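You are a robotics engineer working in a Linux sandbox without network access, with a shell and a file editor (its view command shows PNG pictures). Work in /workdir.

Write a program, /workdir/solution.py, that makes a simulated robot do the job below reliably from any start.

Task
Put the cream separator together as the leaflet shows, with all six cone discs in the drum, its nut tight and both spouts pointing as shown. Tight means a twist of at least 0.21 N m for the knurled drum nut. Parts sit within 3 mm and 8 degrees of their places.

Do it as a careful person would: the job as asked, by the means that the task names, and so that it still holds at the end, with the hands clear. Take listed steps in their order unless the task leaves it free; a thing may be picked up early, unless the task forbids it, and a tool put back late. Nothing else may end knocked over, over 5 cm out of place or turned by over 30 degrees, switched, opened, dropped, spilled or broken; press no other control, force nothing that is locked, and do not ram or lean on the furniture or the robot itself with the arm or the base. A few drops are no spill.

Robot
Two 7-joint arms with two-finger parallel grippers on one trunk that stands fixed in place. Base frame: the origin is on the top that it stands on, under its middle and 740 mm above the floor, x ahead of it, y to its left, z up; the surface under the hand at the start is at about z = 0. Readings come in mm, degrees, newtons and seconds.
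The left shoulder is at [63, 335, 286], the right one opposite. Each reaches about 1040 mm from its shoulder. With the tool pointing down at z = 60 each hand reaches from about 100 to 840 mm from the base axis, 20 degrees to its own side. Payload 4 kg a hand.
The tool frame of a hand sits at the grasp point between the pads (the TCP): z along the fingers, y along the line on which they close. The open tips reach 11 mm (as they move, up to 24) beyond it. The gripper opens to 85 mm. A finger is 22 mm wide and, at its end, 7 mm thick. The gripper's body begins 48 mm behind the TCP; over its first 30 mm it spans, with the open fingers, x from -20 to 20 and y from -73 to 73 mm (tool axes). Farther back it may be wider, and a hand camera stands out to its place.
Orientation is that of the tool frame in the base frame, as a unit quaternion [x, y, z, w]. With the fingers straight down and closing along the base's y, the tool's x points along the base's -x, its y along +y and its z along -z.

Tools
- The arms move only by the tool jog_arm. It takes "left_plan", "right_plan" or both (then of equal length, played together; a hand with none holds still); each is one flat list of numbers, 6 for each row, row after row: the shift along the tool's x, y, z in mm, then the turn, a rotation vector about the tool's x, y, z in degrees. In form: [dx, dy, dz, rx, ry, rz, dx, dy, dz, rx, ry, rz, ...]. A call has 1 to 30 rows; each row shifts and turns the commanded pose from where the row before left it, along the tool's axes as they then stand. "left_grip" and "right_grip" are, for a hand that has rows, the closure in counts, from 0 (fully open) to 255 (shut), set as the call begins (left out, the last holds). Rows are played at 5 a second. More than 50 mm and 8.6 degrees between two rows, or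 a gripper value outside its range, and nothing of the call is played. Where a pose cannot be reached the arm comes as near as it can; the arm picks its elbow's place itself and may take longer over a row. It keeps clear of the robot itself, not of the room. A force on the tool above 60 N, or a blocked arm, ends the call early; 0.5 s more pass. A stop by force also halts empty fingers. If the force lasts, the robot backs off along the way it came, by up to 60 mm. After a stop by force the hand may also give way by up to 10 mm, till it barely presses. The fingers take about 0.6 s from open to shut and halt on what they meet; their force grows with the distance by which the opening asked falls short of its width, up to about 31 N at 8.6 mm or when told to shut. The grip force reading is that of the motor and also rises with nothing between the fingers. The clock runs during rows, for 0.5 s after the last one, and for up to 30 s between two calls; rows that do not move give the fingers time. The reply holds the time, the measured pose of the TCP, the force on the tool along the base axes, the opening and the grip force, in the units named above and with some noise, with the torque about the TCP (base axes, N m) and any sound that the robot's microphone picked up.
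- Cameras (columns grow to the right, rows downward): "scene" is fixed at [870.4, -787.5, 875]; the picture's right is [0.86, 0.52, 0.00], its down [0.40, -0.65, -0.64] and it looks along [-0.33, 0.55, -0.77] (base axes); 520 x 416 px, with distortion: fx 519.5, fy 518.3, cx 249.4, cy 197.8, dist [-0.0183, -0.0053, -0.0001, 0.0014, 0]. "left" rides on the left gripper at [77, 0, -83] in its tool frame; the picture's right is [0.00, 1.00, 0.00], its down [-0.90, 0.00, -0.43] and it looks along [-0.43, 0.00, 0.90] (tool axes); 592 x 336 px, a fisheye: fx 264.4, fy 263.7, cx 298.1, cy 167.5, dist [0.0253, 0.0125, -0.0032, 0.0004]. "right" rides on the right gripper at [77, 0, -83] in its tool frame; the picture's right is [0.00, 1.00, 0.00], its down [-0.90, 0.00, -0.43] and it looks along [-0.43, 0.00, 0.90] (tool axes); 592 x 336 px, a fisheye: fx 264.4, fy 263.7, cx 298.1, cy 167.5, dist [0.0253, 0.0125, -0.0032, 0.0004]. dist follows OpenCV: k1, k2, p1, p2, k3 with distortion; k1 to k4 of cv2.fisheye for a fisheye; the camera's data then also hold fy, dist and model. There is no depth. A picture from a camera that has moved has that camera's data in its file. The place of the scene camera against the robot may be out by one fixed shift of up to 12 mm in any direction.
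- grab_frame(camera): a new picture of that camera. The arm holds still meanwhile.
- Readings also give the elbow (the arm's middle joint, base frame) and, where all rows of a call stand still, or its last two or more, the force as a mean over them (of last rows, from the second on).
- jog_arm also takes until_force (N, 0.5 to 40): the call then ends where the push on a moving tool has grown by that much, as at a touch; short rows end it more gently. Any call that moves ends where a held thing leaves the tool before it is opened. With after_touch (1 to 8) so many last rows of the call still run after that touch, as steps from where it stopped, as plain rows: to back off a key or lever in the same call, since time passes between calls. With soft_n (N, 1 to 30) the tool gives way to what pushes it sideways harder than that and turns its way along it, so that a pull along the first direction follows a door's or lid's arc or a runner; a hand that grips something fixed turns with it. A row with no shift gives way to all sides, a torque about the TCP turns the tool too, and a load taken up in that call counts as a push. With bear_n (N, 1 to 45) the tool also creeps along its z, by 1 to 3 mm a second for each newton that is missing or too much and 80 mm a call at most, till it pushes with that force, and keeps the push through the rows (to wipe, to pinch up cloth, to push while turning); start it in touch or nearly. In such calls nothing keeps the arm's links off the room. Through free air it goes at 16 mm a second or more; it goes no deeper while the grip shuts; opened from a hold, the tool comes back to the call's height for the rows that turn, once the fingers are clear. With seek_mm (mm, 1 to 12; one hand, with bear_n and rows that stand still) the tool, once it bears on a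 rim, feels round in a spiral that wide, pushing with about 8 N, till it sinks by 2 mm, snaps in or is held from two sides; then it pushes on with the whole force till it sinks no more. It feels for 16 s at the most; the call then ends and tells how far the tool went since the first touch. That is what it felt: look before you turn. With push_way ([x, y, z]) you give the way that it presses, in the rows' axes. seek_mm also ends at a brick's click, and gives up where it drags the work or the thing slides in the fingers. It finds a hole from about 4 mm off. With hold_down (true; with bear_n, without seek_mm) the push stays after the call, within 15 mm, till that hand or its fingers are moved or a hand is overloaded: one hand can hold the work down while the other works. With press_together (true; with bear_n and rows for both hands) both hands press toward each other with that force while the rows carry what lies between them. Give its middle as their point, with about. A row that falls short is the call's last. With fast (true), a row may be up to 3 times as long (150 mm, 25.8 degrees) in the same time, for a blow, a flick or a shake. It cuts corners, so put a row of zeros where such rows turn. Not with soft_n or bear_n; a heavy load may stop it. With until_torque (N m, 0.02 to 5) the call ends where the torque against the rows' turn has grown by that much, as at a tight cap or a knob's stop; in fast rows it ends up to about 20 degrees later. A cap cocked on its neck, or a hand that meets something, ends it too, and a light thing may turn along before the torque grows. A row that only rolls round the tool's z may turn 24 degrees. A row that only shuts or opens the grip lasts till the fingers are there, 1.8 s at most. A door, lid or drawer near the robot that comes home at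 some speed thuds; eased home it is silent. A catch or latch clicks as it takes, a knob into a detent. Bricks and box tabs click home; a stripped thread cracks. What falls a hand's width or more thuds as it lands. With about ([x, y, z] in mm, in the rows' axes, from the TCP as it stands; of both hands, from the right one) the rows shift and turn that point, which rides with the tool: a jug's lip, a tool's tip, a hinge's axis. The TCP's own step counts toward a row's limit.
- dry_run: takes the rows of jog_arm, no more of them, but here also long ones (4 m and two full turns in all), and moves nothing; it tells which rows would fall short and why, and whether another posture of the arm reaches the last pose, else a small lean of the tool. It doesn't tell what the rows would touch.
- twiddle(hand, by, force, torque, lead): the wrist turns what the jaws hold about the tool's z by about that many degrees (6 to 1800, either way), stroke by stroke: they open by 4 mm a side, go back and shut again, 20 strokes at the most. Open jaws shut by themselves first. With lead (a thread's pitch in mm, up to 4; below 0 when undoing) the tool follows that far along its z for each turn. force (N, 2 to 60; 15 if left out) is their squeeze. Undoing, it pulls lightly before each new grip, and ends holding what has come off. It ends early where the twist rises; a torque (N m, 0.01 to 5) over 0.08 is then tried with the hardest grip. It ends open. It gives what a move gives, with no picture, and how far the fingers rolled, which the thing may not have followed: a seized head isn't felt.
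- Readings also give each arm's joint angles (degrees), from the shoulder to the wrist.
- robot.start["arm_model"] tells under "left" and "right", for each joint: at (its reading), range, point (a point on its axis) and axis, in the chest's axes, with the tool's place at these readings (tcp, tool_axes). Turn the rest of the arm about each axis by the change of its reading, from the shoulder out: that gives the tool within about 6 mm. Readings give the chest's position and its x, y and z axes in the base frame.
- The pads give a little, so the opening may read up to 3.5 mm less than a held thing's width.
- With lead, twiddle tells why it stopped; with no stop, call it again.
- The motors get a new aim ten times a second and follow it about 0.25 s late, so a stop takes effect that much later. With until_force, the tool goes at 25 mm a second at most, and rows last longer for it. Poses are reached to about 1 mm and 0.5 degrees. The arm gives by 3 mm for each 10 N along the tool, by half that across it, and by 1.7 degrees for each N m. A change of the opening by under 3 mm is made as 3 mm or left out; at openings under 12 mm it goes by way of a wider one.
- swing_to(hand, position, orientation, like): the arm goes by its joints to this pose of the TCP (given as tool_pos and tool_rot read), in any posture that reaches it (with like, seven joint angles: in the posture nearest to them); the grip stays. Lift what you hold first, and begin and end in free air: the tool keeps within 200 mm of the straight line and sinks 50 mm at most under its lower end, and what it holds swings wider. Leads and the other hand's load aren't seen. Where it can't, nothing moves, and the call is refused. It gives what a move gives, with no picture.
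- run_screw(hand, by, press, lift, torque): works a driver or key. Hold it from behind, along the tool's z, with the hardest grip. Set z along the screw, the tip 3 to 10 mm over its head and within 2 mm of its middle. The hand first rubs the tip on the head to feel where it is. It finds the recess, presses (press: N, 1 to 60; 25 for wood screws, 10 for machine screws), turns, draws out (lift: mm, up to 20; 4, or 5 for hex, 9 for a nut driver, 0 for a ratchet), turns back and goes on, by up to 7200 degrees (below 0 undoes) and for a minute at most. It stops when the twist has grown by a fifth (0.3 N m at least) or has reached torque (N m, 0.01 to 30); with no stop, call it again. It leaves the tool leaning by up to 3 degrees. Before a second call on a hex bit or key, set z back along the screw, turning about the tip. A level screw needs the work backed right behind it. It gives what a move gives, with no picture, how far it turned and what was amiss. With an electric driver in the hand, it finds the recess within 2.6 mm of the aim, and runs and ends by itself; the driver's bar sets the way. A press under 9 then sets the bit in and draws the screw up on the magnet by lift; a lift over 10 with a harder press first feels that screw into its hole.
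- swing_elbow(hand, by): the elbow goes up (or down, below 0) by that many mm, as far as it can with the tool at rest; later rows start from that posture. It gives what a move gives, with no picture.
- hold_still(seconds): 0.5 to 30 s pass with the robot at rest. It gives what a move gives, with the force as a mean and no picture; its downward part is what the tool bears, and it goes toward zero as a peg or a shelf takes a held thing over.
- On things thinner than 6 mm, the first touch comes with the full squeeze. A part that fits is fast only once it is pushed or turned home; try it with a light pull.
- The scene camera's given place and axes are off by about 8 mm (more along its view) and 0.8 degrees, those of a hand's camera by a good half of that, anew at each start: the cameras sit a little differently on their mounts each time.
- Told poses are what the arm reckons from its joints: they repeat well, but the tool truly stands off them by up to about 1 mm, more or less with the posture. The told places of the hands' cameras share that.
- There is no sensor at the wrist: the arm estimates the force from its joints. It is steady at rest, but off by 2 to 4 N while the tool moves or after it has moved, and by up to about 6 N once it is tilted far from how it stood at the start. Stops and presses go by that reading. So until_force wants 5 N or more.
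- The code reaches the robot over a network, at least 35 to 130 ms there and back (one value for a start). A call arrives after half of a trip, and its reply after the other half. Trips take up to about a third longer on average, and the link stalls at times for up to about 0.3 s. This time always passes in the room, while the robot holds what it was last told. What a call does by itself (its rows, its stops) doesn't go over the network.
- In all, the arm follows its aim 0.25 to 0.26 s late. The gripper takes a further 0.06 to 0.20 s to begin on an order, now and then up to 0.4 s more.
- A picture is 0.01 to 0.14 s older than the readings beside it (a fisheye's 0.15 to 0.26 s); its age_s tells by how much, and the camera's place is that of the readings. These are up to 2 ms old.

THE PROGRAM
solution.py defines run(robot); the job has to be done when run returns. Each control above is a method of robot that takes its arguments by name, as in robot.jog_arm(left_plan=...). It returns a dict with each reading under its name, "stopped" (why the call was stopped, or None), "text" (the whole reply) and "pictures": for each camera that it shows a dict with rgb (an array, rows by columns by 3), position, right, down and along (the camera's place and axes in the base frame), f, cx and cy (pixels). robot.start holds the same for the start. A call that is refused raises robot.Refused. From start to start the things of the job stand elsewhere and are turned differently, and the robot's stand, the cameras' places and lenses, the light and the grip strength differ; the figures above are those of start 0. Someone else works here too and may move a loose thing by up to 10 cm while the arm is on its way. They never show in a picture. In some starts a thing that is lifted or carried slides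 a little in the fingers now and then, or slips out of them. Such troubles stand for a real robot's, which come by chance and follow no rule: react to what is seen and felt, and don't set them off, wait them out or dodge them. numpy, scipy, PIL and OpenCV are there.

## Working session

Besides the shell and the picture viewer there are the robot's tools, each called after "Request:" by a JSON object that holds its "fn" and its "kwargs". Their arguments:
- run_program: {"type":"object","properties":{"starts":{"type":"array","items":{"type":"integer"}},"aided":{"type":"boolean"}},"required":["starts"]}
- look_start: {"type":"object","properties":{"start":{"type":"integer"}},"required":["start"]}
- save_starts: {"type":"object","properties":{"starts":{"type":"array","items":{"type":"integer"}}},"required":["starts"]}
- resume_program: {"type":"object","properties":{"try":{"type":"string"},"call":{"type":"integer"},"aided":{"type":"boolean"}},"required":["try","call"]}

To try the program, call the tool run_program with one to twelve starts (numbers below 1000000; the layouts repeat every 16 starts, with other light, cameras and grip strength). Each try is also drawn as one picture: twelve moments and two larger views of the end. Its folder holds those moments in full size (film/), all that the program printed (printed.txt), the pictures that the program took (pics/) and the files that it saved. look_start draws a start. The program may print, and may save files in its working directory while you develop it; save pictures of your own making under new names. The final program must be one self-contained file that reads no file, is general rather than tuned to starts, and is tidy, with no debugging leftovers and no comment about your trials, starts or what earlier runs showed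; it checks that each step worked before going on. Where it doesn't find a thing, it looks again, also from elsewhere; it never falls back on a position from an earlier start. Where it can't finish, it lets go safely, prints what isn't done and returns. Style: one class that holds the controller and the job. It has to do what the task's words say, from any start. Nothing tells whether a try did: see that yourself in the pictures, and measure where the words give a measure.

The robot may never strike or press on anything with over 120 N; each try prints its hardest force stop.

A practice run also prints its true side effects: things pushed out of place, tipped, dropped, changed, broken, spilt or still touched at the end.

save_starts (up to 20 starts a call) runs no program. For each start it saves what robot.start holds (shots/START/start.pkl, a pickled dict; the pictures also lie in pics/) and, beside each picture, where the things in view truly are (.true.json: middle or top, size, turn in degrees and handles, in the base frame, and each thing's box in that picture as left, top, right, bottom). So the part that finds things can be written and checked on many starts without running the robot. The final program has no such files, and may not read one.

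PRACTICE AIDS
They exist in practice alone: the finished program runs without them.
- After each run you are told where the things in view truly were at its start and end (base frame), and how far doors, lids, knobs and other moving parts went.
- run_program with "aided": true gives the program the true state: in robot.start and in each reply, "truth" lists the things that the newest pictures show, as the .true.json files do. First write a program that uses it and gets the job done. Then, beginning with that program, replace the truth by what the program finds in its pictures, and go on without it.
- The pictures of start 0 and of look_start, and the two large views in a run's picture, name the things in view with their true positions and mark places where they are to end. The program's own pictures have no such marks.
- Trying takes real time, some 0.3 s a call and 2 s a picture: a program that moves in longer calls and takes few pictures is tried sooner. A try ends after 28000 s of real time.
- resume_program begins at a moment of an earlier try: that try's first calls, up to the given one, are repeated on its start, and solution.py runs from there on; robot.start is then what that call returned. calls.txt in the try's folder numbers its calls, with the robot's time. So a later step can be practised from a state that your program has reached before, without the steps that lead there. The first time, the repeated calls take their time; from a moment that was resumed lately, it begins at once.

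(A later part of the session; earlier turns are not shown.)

Request:
{"fn": "run_program", "kwargs": {"starts": [271,272,273,274,275,276,277,278,279,280,281,282]}}

```text
start 271: the program ran to its end; ended at 754 s after 386 calls; force stops 0; side effects: none; picture: runs/072_start271/film.png
truly, at the start (base frame, mm): separator stand middle [530.0, -76.0, 62.0], turned 91.0 degrees; crank middle [441.0, 132.0, 21.0], turned 91.0 degrees; drum bottom middle [681.0, -448.0, 42.0], turned -178.0 degrees; sealing ring middle [509.0, -300.0, 24.0], turned 93.0 degrees; cone disc middle [673.0, -377.0, 29.0], turned 93.0 degrees; cone disc middle [669.0, -292.0, 29.0], turned 93.0 degrees; cone disc middle [665.0, -207.0, 29.0], turned 93.0 degrees; cone disc middle [593.0, -381.0, 29.0], turned 93.0 degrees; cone disc middle [589.0, -296.0, 29.0], turned 93.0 degrees; cone disc middle [585.0, -211.0, 29.0], turned 93.0 degrees; drum hood middle [505.0, -215.0, 35.0], turned 93.0 degrees; skim milk spout middle [650.0, 165.0, 44.0], turned 41.0 degrees; cream spout middle [545.0, 169.0, 31.0], turned 141.0 degrees; float chamber middle [650.0, 352.0, 31.0], turned 23.0 degrees; float middle [357.0, 18.0, 14.0], turned -101.0 degrees; milk tank middle [487.0, 412.0, 48.0], turned -103.0 degrees
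truly, at the end (base frame, mm): separator stand middle [530.0, -76.0, 62.0], turned 91.0 degrees; crank middle [529.0, -4.0, 47.0], turned 91.0 degrees; skim milk spout middle [549.0, -100.0, 134.0], turned 92.0 degrees; cream spout middle [548.0, -73.0, 183.0], turned 91.0 degrees; float chamber middle [530.0, -87.0, 219.0], turned -19.0 degrees; milk tank middle [531.0, -88.0, 277.0], turned -175.0 degrees; tap rod middle [531.0, -88.0, 293.0], turned 103.0 degrees; separator leaflet middle [256.0, -348.0, 133.0], turned 87.0 degrees; left separator board middle [549.0, -298.0, 22.0], turned 93.0 degrees; right separator board middle [541.0, 225.0, 5.0], turned 91.0 degrees
17 fitted; finished ; t 754.2 ['tap was not quite in its place.', 'tap was not quite in its place.']

start 272: the program ran to its end; ended at 711 s after 373 calls; force stops 0; side effects: none; picture: runs/072_start272/film.png
truly, at the start (base frame, mm): separator stand middle [526.0, -179.0, 62.0], turned 91.0 degrees; crank middle [452.0, 44.0, 21.0], turned 87.0 degrees; drum bottom middle [411.0, -549.0, 42.0], turned 146.0 degrees; sealing ring middle [500.0, -405.0, 24.0], turned 91.0 degrees; cone disc middle [661.0, -488.0, 29.0], turned 91.0 degrees; cone disc middle [660.0, -403.0, 29.0], turned 91.0 degrees; cone disc middle [659.0, -318.0, 29.0], turned 91.0 degrees; cone disc middle [581.0, -489.0, 29.0], turned 91.0 degrees; cone disc middle [580.0, -404.0, 29.0], turned 91.0 degrees; cone disc middle [579.0, -319.0, 29.0], turned 91.0 degrees; drum hood middle [676.0, -172.0, 25.0], turned 36.0 degrees; skim milk spout middle [662.0, 62.0, 44.0], turned 37.0 degrees; cream spout middle [558.0, 73.0, 31.0], turned 137.0 degrees; float chamber middle [665.0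, 268.0, 31.0], turned 156.0 degrees; float middle [494.0, -491.0, 24.0], turned 74.0 degrees; milk tank middle [460.0, 302.0, 51.0], turned -130.0 degrees
truly, at the end (base frame, mm): separator stand middle [526.0, -179.0, 62.0], turned 91.0 degrees; crank middle [525.0, -106.0, 47.0], turned 91.0 degrees; skim milk spout middle [545.0, -202.0, 134.0], turned 90.0 degrees; cream spout middle [545.0, -176.0, 183.0], turned 89.0 degrees; float chamber middle [526.0, -189.0, 219.0], turned 75.0 degrees; milk tank middle [527.0, -188.0, 277.0], turned 123.0 degrees; tap rod middle [527.0, -188.0, 293.0], turned 107.0 degrees; left separator board middle [540.0, -405.0, 22.0], turned 91.0 degrees; separator leaflet middle [245.0, -414.0, 133.0], turned 93.0 degrees; right separator board middle [558.0, 130.0, 5.0], turned 87.0 degrees
17 fitted; finished ; t 710.6 ['skim milk spout needed another grip.']

start 273: the program ran to its end; ended at 813 s after 436 calls; force stops 0; side effects: none; picture: runs/072_start273/film.png
truly, at the start (base frame, mm): separator stand middle [550.0, -74.0, 62.0], turned 89.0 degrees; crank middle [422.0, 150.0, 21.0], turned 90.0 degrees; drum bottom middle [558.0, -480.0, 42.0], turned -127.0 degrees; sealing ring middle [523.0, -315.0, 24.0], turned 90.0 degrees; cone disc middle [683.0, -401.0, 29.0], turned 90.0 degrees; cone disc middle [683.0, -316.0, 29.0], turned 90.0 degrees; cone disc middle [684.0, -231.0, 29.0], turned 90.0 degrees; cone disc middle [603.0, -400.0, 29.0], turned 90.0 degrees; cone disc middle [603.0, -315.0, 29.0], turned 90.0 degrees; cone disc middle [604.0, -230.0, 29.0], turned 90.0 degrees; drum hood middle [696.0, -22.0, 25.0], turned 45.0 degrees; skim milk spout middle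 [631.0, 178.0, 44.0], turned 40.0 degrees; cream spout middle [526.0, 184.0, 31.0], turned 140.0 degrees; float chamber middle [601.0, 351.0, 31.0], turned -105.0 degrees; float middle [415.0, -364.0, 24.0], turned -144.0 degrees; milk tank middle [367.0, 368.0, 50.0], turned 2.0 degrees
truly, at the end (base frame, mm): separator stand middle [551.0, -74.0, 62.0], turned 89.0 degrees; crank middle [552.0, -1.0, 47.0], turned 89.0 degrees; skim milk spout middle [569.0, -99.0, 134.0], turned 89.0 degrees; cream spout middle [570.0, -71.0, 183.0], turned 89.0 degrees; float chamber middle [550.0, -85.0, 219.0], turned -163.0 degrees; milk tank middle [551.0, -85.0, 277.0], turned -23.0 degrees; tap rod middle [553.0, -83.0, 293.0], turned 103.0 degrees; separator leaflet middle [238.0, -359.0, 133.0], turned 91.0 degrees; left separator board middle [563.0, -315.0, 22.0], turned 90.0 degrees; right separator board middle [524.0, 241.0, 5.0], turned 90.0 degrees
17 fitted; finished ; t 813.0 ['drum bottom is no longer where it was.', 'sealing ring slid in the fingers.', 'sealing ring slid in the fingers.', 'sealing ring slid in the fingers.']

start 274: the program ran to its end; ended at 764 s after 402 calls; force stops 0; side effects: none; picture: runs/072_start274/film.png
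truly, at the start (base frame, mm): separator stand middle [520.0, -175.0, 62.0], turned 90.0 degrees; crank middle [421.0, 56.0, 21.0], turned 80.0 degrees; drum bottom middle [496.0, -570.0, 44.0], turned -130.0 degrees; sealing ring middle [505.0, -420.0, 24.0], turned 90.0 degrees; cone disc middle [665.0, -505.0, 29.0], turned 90.0 degrees; cone disc middle [665.0, -420.0, 29.0], turned 90.0 degrees; cone disc middle [665.0, -335.0, 29.0], turned 90.0 degrees; cone disc middle [585.0, -505.0, 29.0], turned 90.0 degrees; cone disc middle [585.0, -420.0, 29.0], turned 90.0 degrees; cone disc middle [585.0, -335.0, 29.0], turned 90.0 degrees; drum hood middle [422.0, -446.0, 35.0], turned 23.0 degrees; skim milk spout middle [632.0, 48.0, 44.0], turned 30.0 degrees; cream spout middle [529.0, 72.0, 31.0], turned 130.0 degrees; float chamber middle [700.0, 283.0, 27.0], turned 91.0 degrees; float middle [588.0, -604.0, 14.0], turned 74.0 degrees; milk tank middle [483.0, 271.0, 53.0], turned 172.0 degrees
truly, at the end (base frame, mm): separator stand middle [520.0, -175.0, 62.0], turned 90.0 degrees; crank middle [521.0, -102.0, 47.0], turned 90.0 degrees; skim milk spout middle [539.0, -199.0, 134.0], turned 90.0 degrees; cream spout middle [540.0, -172.0, 183.0], turned 89.0 degrees; float chamber middle [520.0, -185.0, 219.0], turned 74.0 degrees; float middle [521.0, -186.0, 224.0], turned 122.0 degrees; milk tank middle [521.0, -186.0, 277.0], turned 172.0 degrees; tap rod middle [522.0, -185.0, 293.0], turned 108.0 degrees; separator leaflet middle [271.0, -413.0, 133.0], turned 89.0 degrees; left separator board middle [545.0, -420.0, 22.0], turned 90.0 degrees; right separator board middle [537.0, 128.0, 5.0], turned 80.0 degrees
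17 fitted; finished ; t 764.2 []

start 275: the program ran to its end; ended at 743 s after 402 calls; force stops 0; side effects: none; picture: runs/072_start275/film.png
truly, at the start (base frame, mm): separator stand middle [511.0, -180.0, 62.0], turned 89.0 degrees; crank middle [442.0, 52.0, 21.0], turned 101.0 degrees; drum bottom middle [668.0, -244.0, 42.0], turned -31.0 degrees; sealing ring middle [520.0, -403.0, 24.0], turned 88.0 degrees; cone disc middle [677.0, -494.0, 29.0], turned 88.0 degrees; cone disc middle [680.0, -409.0, 29.0], turned 88.0 degrees; cone disc middle [683.0, -324.0, 29.0], turned 88.0 degrees; cone disc middle [597.0, -491.0, 29.0], turned 88.0 degrees; cone disc middle [600.0, -406.0, 29.0], turned 88.0 degrees; cone disc middle [603.0, -321.0, 29.0], turned 88.0 degrees; drum hood middle [523.0, -318.0, 35.0], turned 88.0 degrees; skim milk spout middle [643.0, 118.0, 44.0], turned 51.0 degrees; cream spout middle [538.0, 104.0, 31.0], turned 151.0 degrees; float chamber middle [606.0, 360.0, 27.0], turned 111.0 degrees; float middle [523.0, -599.0, 14.0], turned 124.0 degrees; milk tank middle [430.0, 218.0, 53.0], turned 101.0 degrees
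truly, at the end (base frame, mm): separator stand middle [511.0, -180.0, 62.0], turned 88.0 degrees; crank middle [513.0, -108.0, 47.0], turned 88.0 degrees; skim milk spout middle [529.0, -205.0, 134.0], turned 88.0 degrees; cream spout middle [529.0, -178.0, 183.0], turned 89.0 degrees; float chamber middle [510.0, -191.0, 219.0], turned 45.0 degrees; float middle [510.0, -192.0, 224.0], turned 148.0 degrees; milk tank middle [510.0, -191.0, 277.0], turned 69.0 degrees; tap rod middle [510.0, -192.0, 293.0], turned 93.0 degrees; left separator board middle [560.0, -404.0, 22.0], turned 88.0 degrees; separator leaflet middle [241.0, -424.0, 133.0], turned 91.0 degrees; right separator board middle [526.0, 160.0, 5.0], turned 101.0 degrees
17 fitted; finished ; t 742.9 ['skim milk spout needed another grip.', 'float left the fingers.']

start 276: the program ran to its end; ended at 777 s after 407 calls; force stops 0; side effects: none; picture: runs/072_start276/film.png
truly, at the start (base frame, mm): separator stand middle [520.0, -75.0, 62.0], turned 90.0 degrees; crank middle [422.0, 150.0, 21.0], turned 88.0 degrees; drum bottom middle [471.0, -412.0, 52.0], turned 47.0 degrees; sealing ring middle [515.0, -321.0, 24.0], turned 90.0 degrees; cone disc middle [676.0, -405.0, 29.0], turned 90.0 degrees; cone disc middle [675.0, -320.0, 29.0], turned 90.0 degrees; cone disc middle [675.0, -235.0, 29.0], turned 90.0 degrees; cone disc middle [596.0, -406.0, 29.0], turned 90.0 degrees; cone disc middle [595.0, -321.0, 29.0], turned 90.0 degrees; cone disc middle [595.0, -236.0, 29.0], turned 90.0 degrees; drum hood middle [673.0, -74.0, 25.0], turned 31.0 degrees; skim milk spout middle [632.0, 171.0, 44.0], turned 38.0 degrees; cream spout middle [527.0, 180.0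, 31.0], turned 138.0 degrees; float chamber middle [652.0, 369.0, 31.0], turned -144.0 degrees; float middle [410.0, -288.0, 24.0], turned 84.0 degrees; milk tank middle [446.0, 315.0, 53.0], turned 88.0 degrees
truly, at the end (base frame, mm): separator stand middle [520.0, -75.0, 62.0], turned 90.0 degrees; crank middle [520.0, -2.0, 47.0], turned 90.0 degrees; skim milk spout middle [539.0, -99.0, 134.0], turned 89.0 degrees; cream spout middle [538.0, -73.0, 183.0], turned 90.0 degrees; float chamber middle [520.0, -86.0, 219.0], turned 175.0 degrees; milk tank middle [520.0, -87.0, 277.0], turned 30.0 degrees; tap rod middle [521.0, -87.0, 293.0], turned 102.0 degrees; separator leaflet middle [248.0, -360.0, 133.0], turned 87.0 degrees; left separator board middle [555.0, -321.0, 22.0], turned 90.0 degrees; right separator board middle [527.0, 237.0, 5.0], turned 88.0 degrees
17 fitted; finished ; t 776.8 ['float is no longer where it was.', 'tap was not quite in its place.']

start 277: the program ran to its end; ended at 763 s after 378 calls; force stops 0; side effects: none; picture: runs/072_start277/film.png
truly, at the start (base frame, mm): separator stand middle [509.0, -79.0, 62.0], turned 93.0 degrees; crank middle [431.0, 137.0, 21.0], turned 92.0 degrees; drum bottom middle [401.0, -429.0, 52.0], turned 8.0 degrees; sealing ring middle [505.0, -320.0, 24.0], turned 90.0 degrees; cone disc middle [665.0, -405.0, 29.0], turned 90.0 degrees; cone disc middle [665.0, -320.0, 29.0], turned 90.0 degrees; cone disc middle [665.0, -235.0, 29.0], turned 90.0 degrees; cone disc middle [585.0, -405.0, 29.0], turned 90.0 degrees; cone disc middle [585.0, -320.0, 29.0], turned 90.0 degrees; cone disc middle [585.0, -235.0, 29.0], turned 90.0 degrees; drum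 hood middle [690.0, -108.0, 25.0], turned 127.0 degrees; skim milk spout middle [638.0, 173.0, 44.0], turned 42.0 degrees; cream spout middle [533.0, 175.0, 31.0], turned 142.0 degrees; float chamber middle [632.0, 433.0, 26.0], turned 9.0 degrees; float middle [498.0, -436.0, 24.0], turned 54.0 degrees; milk tank middle [491.0, 398.0, 51.0], turned 5.0 degrees
truly, at the end (base frame, mm): separator stand middle [509.0, -79.0, 62.0], turned 93.0 degrees; crank middle [506.0, -6.0, 47.0], turned 93.0 degrees; skim milk spout middle [529.0, -103.0, 134.0], turned 93.0 degrees; cream spout middle [528.0, -76.0, 183.0], turned 93.0 degrees; float chamber middle [511.0, -90.0, 219.0], turned -48.0 degrees; milk tank middle [510.0, -90.0, 277.0], turned -57.0 degrees; tap rod middle [510.0, -90.0, 293.0], turned 104.0 degrees; separator leaflet middle [240.0, -353.0, 133.0], turned 89.0 degrees; left separator board middle [545.0, -320.0, 22.0], turned 90.0 degrees; right separator board middle [529.0, 232.0, 5.0], turned 92.0 degrees
17 fitted; finished ; t 763.2 []

start 278: the program ran to its end; ended at 703 s after 373 calls; force stops 0; side effects: none; picture: runs/072_start278/film.png
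truly, at the start (base frame, mm): separator stand middle [523.0, -171.0, 62.0], turned 81.0 degrees; crank middle [425.0, 33.0, 21.0], turned 92.0 degrees; drum bottom middle [484.0, -522.0, 52.0], turned -19.0 degrees; sealing ring middle [508.0, -421.0, 24.0], turned 91.0 degrees; cone disc middle [670.0, -502.0, 29.0], turned 91.0 degrees; cone disc middle [668.0, -417.0, 29.0], turned 91.0 degrees; cone disc middle [666.0, -332.0, 29.0], turned 91.0 degrees; cone disc middle [590.0, -504.0, 29.0], turned 91.0 degrees; cone disc middle [588.0, -419.0, 29.0], turned 91.0 degrees; cone disc middle [586.0, -334.0, 29.0], turned 91.0 degrees; drum hood middle [561.0, -638.0, 25.0], turned 35.0 degrees; skim milk spout middle [632.0, 70.0, 44.0], turned 42.0 degrees; cream spout middle [527.0, 71.0, 31.0], turned 142.0 degrees; float chamber middle [647.0, 316.0, 27.0], turned 11.0 degrees; float middle [388.0, -141.0, 14.0], turned 142.0 degrees; milk tank middle [396.0, 271.0, 53.0], turned -57.0 degrees
truly, at the end (base frame, mm): separator stand middle [523.0, -171.0, 62.0], turned 81.0 degrees; crank middle [535.0, -99.0, 47.0], turned 81.0 degrees; skim milk spout middle [538.0, -199.0, 134.0], turned 81.0 degrees; cream spout middle [542.0, -171.0, 183.0], turned 81.0 degrees; float chamber middle [521.0, -182.0, 219.0], turned -20.0 degrees; milk tank middle [522.0, -182.0, 277.0], turned -84.0 degrees; tap rod middle [522.0, -182.0, 293.0], turned 109.0 degrees; left separator board middle [548.0, -420.0, 22.0], turned 91.0 degrees; separator leaflet middle [243.0, -410.0, 133.0], turned 82.0 degrees; right separator board middle [523.0, 128.0, 5.0], turned 92.0 degrees
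17 fitted; finished ; t 703.5 ['tap was not quite in its place.']

start 279: the program ran to its end; ended at 762 s after 398 calls; force stops 0; side effects: none; picture: runs/072_start279/film.png
truly, at the start (base frame, mm): separator stand middle [520.0, -76.0, 62.0], turned 104.0 degrees; crank middle [442.0, 171.0, 21.0], turned 88.0 degrees; drum bottom middle [569.0, -479.0, 42.0], turned 50.0 degrees; sealing ring middle [507.0, -311.0, 24.0], turned 87.0 degrees; cone disc middle [662.0, -406.0, 29.0], turned 87.0 degrees; cone disc middle [667.0, -321.0, 29.0], turned 87.0 degrees; cone disc middle [672.0, -236.0, 29.0], turned 87.0 degrees; cone disc middle [582.0, -401.0, 29.0], turned 87.0 degrees; cone disc middle [587.0, -316.0, 29.0], turned 87.0 degrees; cone disc middle [592.0, -231.0, 29.0], turned 87.0 degrees; drum hood middle [356.0, 37.0, 25.0], turned 137.0 degrees; skim milk spout middle [652.0, 190.0, 44.0], turned 38.0 degrees; cream spout middle [547.0, 201.0, 31.0], turned 138.0 degrees; float chamber middle [654.0, 438.0, 27.0], turned 12.0 degrees; float middle [397.0, -291.0, 24.0], turned -55.0 degrees; milk tank middle [478.0, 401.0, 53.0], turned 86.0 degrees
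truly, at the end (base frame, mm): separator stand middle [520.0, -76.0, 62.0], turned 104.0 degrees; crank middle [503.0, -5.0, 47.0], turned 104.0 degrees; skim milk spout middle [545.0, -95.0, 134.0], turned 105.0 degrees; cream spout middle [538.0, -69.0, 183.0], turned 104.0 degrees; float chamber middle [523.0, -86.0, 219.0], turned -45.0 degrees; milk tank middle [523.0, -86.0, 277.0], turned 10.0 degrees; tap rod middle [524.0, -86.0, 293.0], turned 103.0 degrees; separator leaflet middle [246.0, -366.0, 133.0], turned 88.0 degrees; left separator board middle [547.0, -314.0, 22.0], turned 87.0 degrees; right separator board middle [547.0, 258.0, 5.0], turned 88.0 degrees
17 fitted; finished ; t 762.4 ['tap was not quite in its place.', 'tap was not quite in its place.', 'tap was not quite in its place.']

start 280: the program ran to its end; ended at 705 s after 371 calls; force stops 0; side effects: none; picture: runs/072_start280/film.png
truly, at the start (base frame, mm): separator stand middle [537.0, -175.0, 62.0], turned 83.0 degrees; crank middle [435.0, 71.0, 21.0], turned 86.0 degrees; drum bottom middle [422.0, -587.0, 42.0], turned 158.0 degrees; sealing ring middle [508.0, -410.0, 24.0], turned 88.0 degrees; cone disc middle [666.0, -499.0, 29.0], turned 88.0 degrees; cone disc middle [668.0, -414.0, 29.0], turned 88.0 degrees; cone disc middle [671.0, -329.0, 29.0], turned 88.0 degrees; cone disc middle [586.0, -497.0, 29.0], turned 88.0 degrees; cone disc middle [588.0, -412.0, 29.0], turned 88.0 degrees; cone disc middle [591.0, -327.0, 29.0], turned 88.0 degrees; drum hood middle [679.0, -77.0, 25.0], turned 128.0 degrees; skim milk spout middle [645.0, 82.0, 44.0], turned 36.0 degrees; cream spout middle [541.0, 97.0, 31.0], turned 136.0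 degrees; float chamber middle [713.0, 323.0, 26.0], turned -91.0 degrees; float middle [505.0, -600.0, 14.0], turned -81.0 degrees; milk tank middle [503.0, 311.0, 53.0], turned -126.0 degrees
truly, at the end (base frame, mm): separator stand middle [537.0, -175.0, 62.0], turned 83.0 degrees; crank middle [546.0, -102.0, 47.0], turned 83.0 degrees; skim milk spout middle [553.0, -201.0, 134.0], turned 82.0 degrees; cream spout middle [556.0, -175.0, 183.0], turned 82.0 degrees; float chamber middle [536.0, -186.0, 219.0], turned -92.0 degrees; milk tank middle [536.0, -185.0, 277.0], turned 115.0 degrees; tap rod middle [537.0, -184.0, 293.0], turned 107.0 degrees; separator leaflet middle [250.0, -431.0, 133.0], turned 92.0 degrees; left separator board middle [548.0, -411.0, 22.0], turned 88.0 degrees; right separator board middle [543.0, 153.0, 5.0], turned 86.0 degrees
17 fitted; finished ; t 704.5 ['skim milk spout needed another grip.']

start 281: the program ran to its end; ended at 846 s after 404 calls; force stops 0; side effects: none; picture: runs/072_start281/film.png
truly, at the start (base frame, mm): separator stand middle [517.0, -174.0, 62.0], turned 95.0 degrees; crank middle [461.0, 61.0, 21.0], turned 89.0 degrees; drum bottom middle [497.0, -504.0, 52.0], turned 86.0 degrees; sealing ring middle [503.0, -420.0, 24.0], turned 86.0 degrees; cone disc middle [657.0, -516.0, 29.0], turned 86.0 degrees; cone disc middle [663.0, -431.0, 29.0], turned 86.0 degrees; cone disc middle [668.0, -346.0, 29.0], turned 86.0 degrees; cone disc middle [577.0, -510.0, 29.0], turned 86.0 degrees; cone disc middle [583.0, -425.0, 29.0], turned 86.0 degrees; cone disc middle [589.0, -340.0, 29.0], turned 86.0 degrees; drum hood middle [509.0, -335.0, 35.0], turned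 86.0 degrees; skim milk spout middle [670.0, 87.0, 44.0], turned 39.0 degrees; cream spout middle [566.0, 94.0, 31.0], turned 139.0 degrees; float chamber middle [707.0, 335.0, 27.0], turned 86.0 degrees; float middle [417.0, -527.0, 24.0], turned -154.0 degrees; milk tank middle [560.0, 333.0, 49.0], turned 172.0 degrees
truly, at the end (base frame, mm): separator stand middle [517.0, -174.0, 62.0], turned 95.0 degrees; crank middle [510.0, -102.0, 47.0], turned 95.0 degrees; skim milk spout middle [539.0, -196.0, 134.0], turned 96.0 degrees; cream spout middle [536.0, -169.0, 183.0], turned 95.0 degrees; float chamber middle [517.0, -184.0, 219.0], turned 6.0 degrees; milk tank middle [518.0, -183.0, 277.0], turned 66.0 degrees; tap rod middle [519.0, -181.0, 293.0], turned 109.0 degrees; left separator board middle [543.0, -422.0, 22.0], turned 86.0 degrees; separator leaflet middle [246.0, -433.0, 133.0], turned 90.0 degrees; right separator board middle [564.0, 151.0, 5.0], turned 89.0 degrees
17 fitted; finished ; t 845.7 ['skim milk spout needed another grip.', 'skim milk spout is no longer where it was.', 'tap was not quite in its place.']

start 282: the program ran to its end; ended at 704 s after 373 calls; force stops 0; side effects: none; picture: runs/072_start282/film.png
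truly, at the start (base frame, mm): separator stand middle [520.0, -75.0, 62.0], turned 90.0 degrees; crank middle [429.0, 167.0, 21.0], turned 84.0 degrees; drum bottom middle [512.0, -469.0, 42.0], turned 102.0 degrees; sealing ring middle [502.0, -313.0, 24.0], turned 89.0 degrees; cone disc middle [661.0, -400.0, 29.0], turned 89.0 degrees; cone disc middle [662.0, -315.0, 29.0], turned 89.0 degrees; cone disc middle [664.0, -230.0, 29.0], turned 89.0 degrees; cone disc middle [581.0, -399.0, 29.0], turned 89.0 degrees; cone disc middle [582.0, -314.0, 29.0], turned 89.0 degrees; cone disc middle [584.0, -229.0, 29.0], turned 89.0 degrees; drum hood middle [676.0, -90.0, 25.0], turned 121.0 degrees; skim milk spout middle [640.0, 173.0, 44.0], turned 34.0 degrees; cream spout middle [536.0, 190.0, 31.0], turned 134.0 degrees; float chamber middle [621.0, 381.0, 31.0], turned 175.0 degrees; float middle [597.0, -486.0, 14.0], turned 27.0 degrees; milk tank middle [468.0, 393.0, 53.0], turned -117.0 degrees
truly, at the end (base frame, mm): separator stand middle [520.0, -75.0, 62.0], turned 90.0 degrees; crank middle [521.0, -2.0, 47.0], turned 90.0 degrees; skim milk spout middle [539.0, -99.0, 134.0], turned 90.0 degrees; cream spout middle [539.0, -74.0, 183.0], turned 90.0 degrees; float chamber middle [520.0, -86.0, 219.0], turned 134.0 degrees; milk tank middle [521.0, -86.0, 277.0], turned 170.0 degrees; tap rod middle [521.0, -86.0, 293.0], turned 103.0 degrees; separator leaflet middle [245.0, -381.0, 133.0], turned 89.0 degrees; left separator board middle [542.0, -313.0, 22.0], turned 89.0 degrees; right separator board middle [540.0, 247.0, 5.0], turned 84.0 degrees
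17 fitted; finished ; t 703.6 []
```

```bash
cd /workdir/dev; for s in 281 273 279 271; do echo == $s; awk '/-- 13 float chamber/{f=1} f' ../runs/072_start$s/log.txt | grep -v "plan\|fit \|moved\|picked\|snap\|trouble\|\[\]$^" | cut -c1-170; done; grep -h "seems" ../runs/072_*/log.txt ../runs/069_*/log.txt
```

```text
== 281
-- 13 float chamber
  push short 0.8 off [ 1.4 -0.4  0.8] F [0.3, 1.1, -0.6] n 327
  shut 9.0
  held 0.48 d [ 1.3 -0.8 -1. ] [1.3 0.3 0.3] open 9.0 p0333_l_float_chamber [] [ 518.5 -185.6  217.2]
  stand 0.54 d [ 0.4  0.1 -0. ] drift [0.2 0.4] yaw 94.9 []
  held 0.52 d [-0.1 -0.1  0. ] [ 0.4 -0.1  0.1] open 9.0 p0336_l_float_chamber [] [ 517.6 -182.3  211.1]
  stand 0.55 d [-0.   0.1 -0. ] drift [0.2 0.4] yaw 94.9 []
  push short 1.7 off [-0.3 -0.4  1.7] F [1.5, 0.5, -0.9] n 339
  stand 0.61 d [-0.9  0.6 -0. ] drift [-0.7  1. ] yaw 95.0 []
-- 14 float
  push short -1.0 off [ 0.2 -0.5 -1. ] F [0.4, -0.4, 0.2] n 347
  shut 12.1
  held 0.53 d [ 0.3 -0.1  0.1] [ 0.1  0.1 -0. ] open 12.1 p0353_r_float [] [ 517.8 -182.7  255.4]
  stand 0.49 d [ 0.2 -0.4  0.1] drift [-0.5  0.7] yaw 94.6 []
  push short 1.4 off [-0.2 -0.1  1.4] F [0.5, -0.3, 4.4] n 356
  stand 0.51 d [ 0.  -0.2  0. ] drift [-0.4  0.5] yaw 94.6 []
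-- 15 milk tank
  push short -0.9 off [ 0.   0.2 -1. ] F [2.7, 0.7, -0.7] n 364
  shut 4.7
  held 0.61 d [-4.2 -3.5 -1.7] [ 2.6 -0.7 -3. ] open 4.7 p0370_l_milk_tank [] [ 521.6 -179.7  254.8]
  stand 0.49 d [ 0.5 -0.  -0.1] drift [0.1 0.5] yaw 94.5 []
  held 0.61 d [ 0.   0.2 -0.2] [-0.1  0.  -0. ] open 4.7 p0372_l_milk_tank [] [ 518.7 -182.3  246.6]
  stand 0.45 d [-0.1  0.4  0. ] drift [0.  0.9] yaw 94.5 []
  push short 0.2 off [ 0.2 -0.7  0.2] F [0.9, 0.2, -1.9] n 375
  stand 0.48 d [-0.5  0.2 -0. ] drift [-0.4  1.1] yaw 94.5 []
-- 16 tap
  push short -0.5 off [-0.2 -0.4 -0.5] F [0.2, -0.8, 1.9] n 383
  shut 21.8
  held 0.44 d [-0.4  0.2  0.1] [ 0.1 -0.  -0. ] open 21.8 p0387_r_tap [] [ 517.9 -183.3  277.6]
  stand 0.67 d [ 0.   0.4 -0. ] drift [-0.4  1.4] yaw 94.4 []
  push short 1.6 off [-0.2  0.1  1.6] F [-0.6, -0.3, 2.8] n 390
  stand 0.65 d [ 0.5  0.3 -0.1] drift [0.1 1.7] yaw 94.4 []
  stand 0.65 d [-0.3  0.   0. ] drift [-0.2  1.7] yaw 94.5 []
  push short -0.1 off [ 0.3  0.1 -0.1] F [0.4, -0.6, 1.8] n 398
Trying again: the tap was not quite in its place.
    []
-- 16 tap
  stand 0.58 d [ 0.2 -0.1 -0. ] drift [0.  1.6] yaw 94.6 []
The separator is put together.
== 273
-- 13 float chamber
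  push short -0.9 off [-0.3 -0.7 -0.9] F [-0.3, 1.2, 0.3] n 370
  shut 8.8
  held 0.53 d [ 1.2 -0.5 -0.6] [ 1.1 -0.6  0.2] open 8.8 p0376_l_float_chamber [] [552.7 -85.4 220.4]
  stand 0.62 d [-0.   0.5  0. ] drift [0.3 0.4] yaw 89.3 []
  held 0.54 d [ 0.  -0.1  0. ] [0.3 0.  0. ] open 8.8 p0378_l_float_chamber [] [550.3 -84.  211.3]
  stand 0.65 d [-0.3 -0.5 -0. ] drift [ 0.  -0.2] yaw 89.2 []
  push short 1.5 off [-0.  -0.2  1.5] F [-0.8, 0.2, 1.9] n 380
  stand 0.65 d [0.1 0.4 0. ] drift [0.1 0.3] yaw 89.3 []
-- 14 float
  push short -0.2 off [ 0.1  1.2 -0.2] F [-0.3, -0.1, 1.0] n 388
  shut 11.2
  held 0.59 d [ 0.1 -0.2 -0.1] [ 0.1  0.4 -0. ] open 11.2 p0393_r_float [] [550.3 -84.4 256.1]
  stand 0.56 d [ 0.  -0.6  0. ] drift [ 0.1 -0.3] yaw 89.2 []
  push short 1.9 off [ 0.3 -0.3  1.9] F [-0.4, -1.1, 4.7] n 396
  stand 0.54 d [ 0.1 -0.2  0. ] drift [ 0.2 -0.5] yaw 89.2 []
-- 15 milk tank
  push short 0.8 off [-0.2 -1.1  0.9] F [-1.0, 1.0, -0.3] n 404
  shut 5.4
  held 0.62 d [ 0.2  2.5 -2.6] [-1.9 -0.1 -0.1] open 5.4 p0410_l_milk_tank [] [551.  -85.8 260.1]
  stand 0.52 d [-0.2  1.  -0.1] drift [-0.1  0.5] yaw 89.2 []
  push short 1.3 off [0.2 0.6 1.3] F [-0.1, 0.0, -0.1] n 412
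  stand 0.48 d [-0.2  0.7  0. ] drift [-0.3  1.3] yaw 89.1 []
-- 16 tap
  push short -0.1 off [-0.3 -0.7 -0.1] F [0.1, -0.8, 0.3] n 422
  shut 21.1
  held 0.47 d [-0.9 -0.5  0. ] [ 0.4 -0.   0. ] open 21.1 p0428_r_tap [] [548.3 -83.1 277. ]
  stand 0.69 d [ 0.7 -1.2 -0.1] drift [0.4 0.1] yaw 89.1 []
  push short 1.3 off [ 0.4 -0.   1.3] F [-0.8, -0.6, 4.0] n 431
  stand 0.66 d [ 0.6 -0.2  0. ] drift [ 1.  -0.2] yaw 89.2 []
The separator is put together.
== 279
-- 13 float chamber
  push short -0.6 off [-0.9  0.9 -0.7] F [-2.0, -1.0, -0.8] n 302
  shut 8.8
  held 0.49 d [ 0.4  0.9 -1. ] [-1.2 -0.3 -0.1] open 8.8 p0308_l_float_chamber [] [524.4 -88.1 219.5]
  stand 0.58 d [ 0.   0.2 -0. ] drift [0.2 0.1] yaw 104.2 []
  push short 2.4 off [-0.3 -0.4  2.4] F [-0.4, -0.7, 3.5] n 311
  stand 0.57 d [ 0.  -0.1  0. ] drift [0.2 0. ] yaw 104.2 []
-- 14 float
  push short 0.8 off [-0.3  0.6  0.8] F [1.2, -0.7, 0.9] n 319
  shut 11.6
  held 0.59 d [0.  0.4 0.1] [-0.   0.3 -0. ] open 11.6 p0325_r_float [] [524.3 -85.7 254.5]
  stand 0.57 d [-1.  -0.1  0. ] drift [-0.8 -0.1] yaw 103.9 []
  push short 1.8 off [-0.   0.3  1.8] F [-0.2, -1.1, 5.2] n 328
  stand 0.55 d [-0.1 -0.1  0.1] drift [-0.9 -0.2] yaw 103.9 []
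-- 15 milk tank
  push short -0.2 off [-0.7  0.1 -0.2] F [-1.6, -0.3, -2.5] n 336
  shut 5.3
  held 0.66 d [ 0.2 -2.2 -1.4] [ 1.8 -0.5  0.2] open 5.3 p0340_l_milk_tank [] [522.4 -87.  253.8]
  stand 0.55 d [ 0.7  0.4 -0.1] drift [-0.2  0.2] yaw 104.1 []
  held 0.68 d [ 0.5 -0.1  0.5] [ 0.2 -0.2  0.2] open 4.8 p0343_l_milk_tank [] [523.5 -86.3 244.6]
  stand 0.54 d [ 0.3 -0.3 -0. ] drift [ 0.2 -0.1] yaw 104.2 []
  push short 1.3 off [-0.3  0.2  1.3] F [-1.2, -1.4, -0.2] n 346
  stand 0.51 d [ 0.1 -0.6 -0. ] drift [ 0.3 -0.7] yaw 104.2 []
-- 16 tap
  push short -0.2 off [-0.3  0.3 -0.2] F [0.5, -0.7, 1.1] n 354
  shut 21.2
  held 0.58 d [-0.3 -0.4  0.2] [ 0.1 -0.   0. ] open 21.2 p0358_r_tap [] [522.6 -86.6 276.5]
  stand 0.67 d [-0.2  0.7 -0. ] drift [ 0.1 -0.1] yaw 104.1 []
  push short 1.4 off [ 0.3 -0.1  1.4] F [-0.6, -0.6, 2.9] n 360
  stand 0.69 d [ 0.1  0.1 -0. ] drift [0.2 0.1] yaw 104.1 []
  stand 0.65 d [ 0.7 -0.2 -0.3] drift [ 0.9 -0.2] yaw 104.1 []
  push short -1.0 off [-0.2  0.3 -1. ] F [0.3, -1.5, 0.8] n 368
Trying again: the tap was not quite in its place.
    []
-- 16 tap
  stand 0.69 d [-0.7  0.6  0.3] drift [0.2 0.4] yaw 104.1 []
  stand 0.71 d [ 0.4 -0.7 -0. ] drift [ 0.6 -0.3] yaw 104.0 []
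  push short -1.0 off [-1.1  0.1 -1. ] F [0.9, -2.2, 0.1] n 379
Trying again: the tap was not quite in its place.
    []
-- 16 tap
  stand 0.64 d [-0.6  0.2 -0. ] drift [-0.1 -0.2] yaw 104.1 []
  stand 0.67 d [ 0.3  0.1 -0.2] drift [ 0.3 -0.1] yaw 104.1 []
  push short -0.2 off [ 0.9 -0.2 -0.2] F [0.7, -1.6, 0.6] n 390
Trying again: the tap was not quite in its place.
    []
-- 16 tap
  stand 0.69 d [0.  0.2 0.1] drift [0.3 0.1] yaw 104.0 []
The separator is put together.
== 271
-- 13 float chamber
  push short -0.9 off [-1.   0.4 -0.9] F [0.5, 0.3, 2.2] n 305
  shut 8.7
  held 0.52 d [ 0.4 -0.1 -0.3] [ 0.7 -0.4  0.1] open 8.7 p0310_l_float_chamber [] [530.1 -88.8 217.5]
  stand 0.66 d [-0.7  0.5  0. ] drift [-1.   0.3] yaw 90.9 []
  push short 1.7 off [ 0.3 -0.3  1.7] F [1.3, -0.1, 5.9] n 312
  stand 0.62 d [-0.3 -0.3 -0. ] drift [-1.2 -0.1] yaw 91.0 []
-- 14 float
  push short -0.6 off [-0.1  0.5 -0.6] F [-2.1, 0.8, -2.5] n 321
  shut 11.6
  held 0.60 d [ 0.7 -0.4  0. ] [ 0.1 -0.1  0. ] open 11.6 p0326_r_float [] [529.  -85.3 256.1]
  stand 0.56 d [ 0.6  0.9 -0. ] drift [-0.7  0.8] yaw 90.8 []
  push short 1.6 off [0.1 0.3 1.6] F [-2.2, 0.2, 1.4] n 328
  stand 0.54 d [-0.  -0.1  0. ] drift [-0.7  0.7] yaw 90.8 []
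-- 15 milk tank
  push short -0.2 off [-0.  -0.7 -0.1] F [0.7, -0.1, 1.2] n 336
  shut 2.9
  held 0.64 d [ 0.3 -2.  -1.3] [2.4 0.1 0. ] open 2.9 p0340_l_milk_tank [] [532.4 -87.5 252.9]
  stand 0.62 d [-0.3 -0.5 -0. ] drift [-1.1  0.2] yaw 90.8 []
  held 0.66 d [ 0.1  0.2 -0.2] [-0.1  0.1  0. ] open 2.9 p0342_l_milk_tank [] [528.1 -87.3 247. ]
  stand 0.61 d [-0.1 -0.2 -0. ] drift [-1.2  0. ] yaw 90.9 []
  push short 0.8 off [ 0.3 -0.1  0.8] F [0.7, 0.2, 0.8] n 345
  stand 0.54 d [-0.2 -0.3  0. ] drift [-1.3 -0.3] yaw 90.9 []
-- 16 tap
  push short -0.4 off [-0.8 -0.1 -0.4] F [-0.4, -0.3, -0.7] n 355
  shut 21.2
  held 0.55 d [ 0.3 -0.2  0.2] [-0.3 -0.  -0. ] open 21.2 p0361_r_tap [] [529.4 -88.1 278.2]
  stand 0.62 d [ 2.   0.  -0.1] drift [ 0.6 -0.2] yaw 91.0 []
  push short 1.3 off [ 0.2 -0.5  1.2] F [-1.6, -1.2, 3.3] n 363
  stand 0.66 d [-0.  -0.1  0. ] drift [ 0.6 -0.3] yaw 91.2 []
  stand 0.64 d [ 0.4 -0.1  0. ] drift [ 1.  -0.5] yaw 91.1 []
  push short 0.0 off [0.4 0.  0. ] F [-2.0, 1.1, -0.8] n 371
Trying again: the tap was not quite in its place.
    []
-- 16 tap
  stand 0.65 d [-0.2  0.3 -0.1] drift [ 0.8 -0.2] yaw 91.3 []
  stand 0.64 d [-0.  -0.3  0. ] drift [ 0.8 -0.5] yaw 91.1 []
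  push short 0.1 off [-0.1 -0.2  0.1] F [-0.9, -0.6, -0.2] n 380
Trying again: the tap was not quite in its place.
    []
-- 16 tap
  stand 0.66 d [-0.1  0.3  0. ] drift [ 0.7 -0.2] yaw 91.1 []
The separator is put together.
```

```bash
cd /workdir/dev; ls; cat build.sh; wc -l p*.py
```

```text
base.py
build.sh
cam.py
drops.py
e1.py
e10.py
e11.py
e12.py
e13.py
e14.py
e15.py
e16.py
e17.py
e18.py
e19.py
e2.py
e20.py
e21.py
e22.py
e23.py
e24.py
e25.py
e26.py
e3.py
e4.py
e5.py
e6.py
e7.py
e8.py
e9.py
ed.py
fitgeo.py
g_crank.py
g_drum.py
g_left.py
g_plinth.py
g_rest.py
g_stand.py
hunts.pkl
hunts.py
hunts2.pkl
lab.py
lg.sh
lh.sh
mock.py
mock2.py
mont.py
mount4_l.npy
mount4_r.npy
mounts.pkl
offcal.py
old
ov.py
p1_geom.py
p2_shapes.py
p3_vision.py
p3b_search.py
p3c_fallen.py
p4_arm.py
p5_job.py
pc.py
prof.py
pt.py
pv.py
r_all.py
r_res.py
r_res2.py
r_res3.py
r_res4.py
res.sh
same.py
same.sh
sv.py
t1.py
t10.py
t11.py
t12.py
t13.py
t14.py
t15.py
t16.py
t17.py
t2.py
t20.py
t21.py
t22.py
t23.py
t24.py
t25.py
t26.py
t27.py
t28.py
t29.py
t3.py
t30.py
t31.py
t32.py
t33.py
t34.py
t35.py
t36.py
t37.py
t38.py
t39.py
t4.py
t40.py
t41.py
t5.py
t50.py
t51.py
t52.py
t53.py
t54.py
t55.py
t56.py
t6.py
t60.py
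t61.py
t62.py
t63.py
t64.py
t65.py
t66.py
t67.py
t68.py
t69.py
t7.py
t70.py
t71.py
t72.py
t73.py
t74.py
t75.py
t76.py
t77.py
t78.py
t8.py
t80.py
t9.py
tb.py
tidy1.py
tidy2.py
world0.pkl
world1.pkl
world11.pkl
world12.pkl
world15.pkl
world2.pkl
world3.pkl
world4.pkl
world5.pkl
world6.pkl
world7.pkl
world9.pkl
wv.py
x_base.py
x_debug.py
#!/bin/bash
cd /workdir/dev; cat p1_geom.py p2_shapes.py p3_vision.py p3b_search.py p3c_fallen.py p4_arm.py p5_job.py "$@" > ../solution.py; python3 -c "import ast;ast.parse(open('../solution.py').read())"
   237 p1_geom.py
    79 p2_shapes.py
   178 p3_vision.py
   336 p3b_search.py
   106 p3c_fallen.py
   181 p4_arm.py
  1428 p5_job.py
     8 pc.py
    35 prof.py
    15 pt.py
    33 pv.py
  2636 total
```

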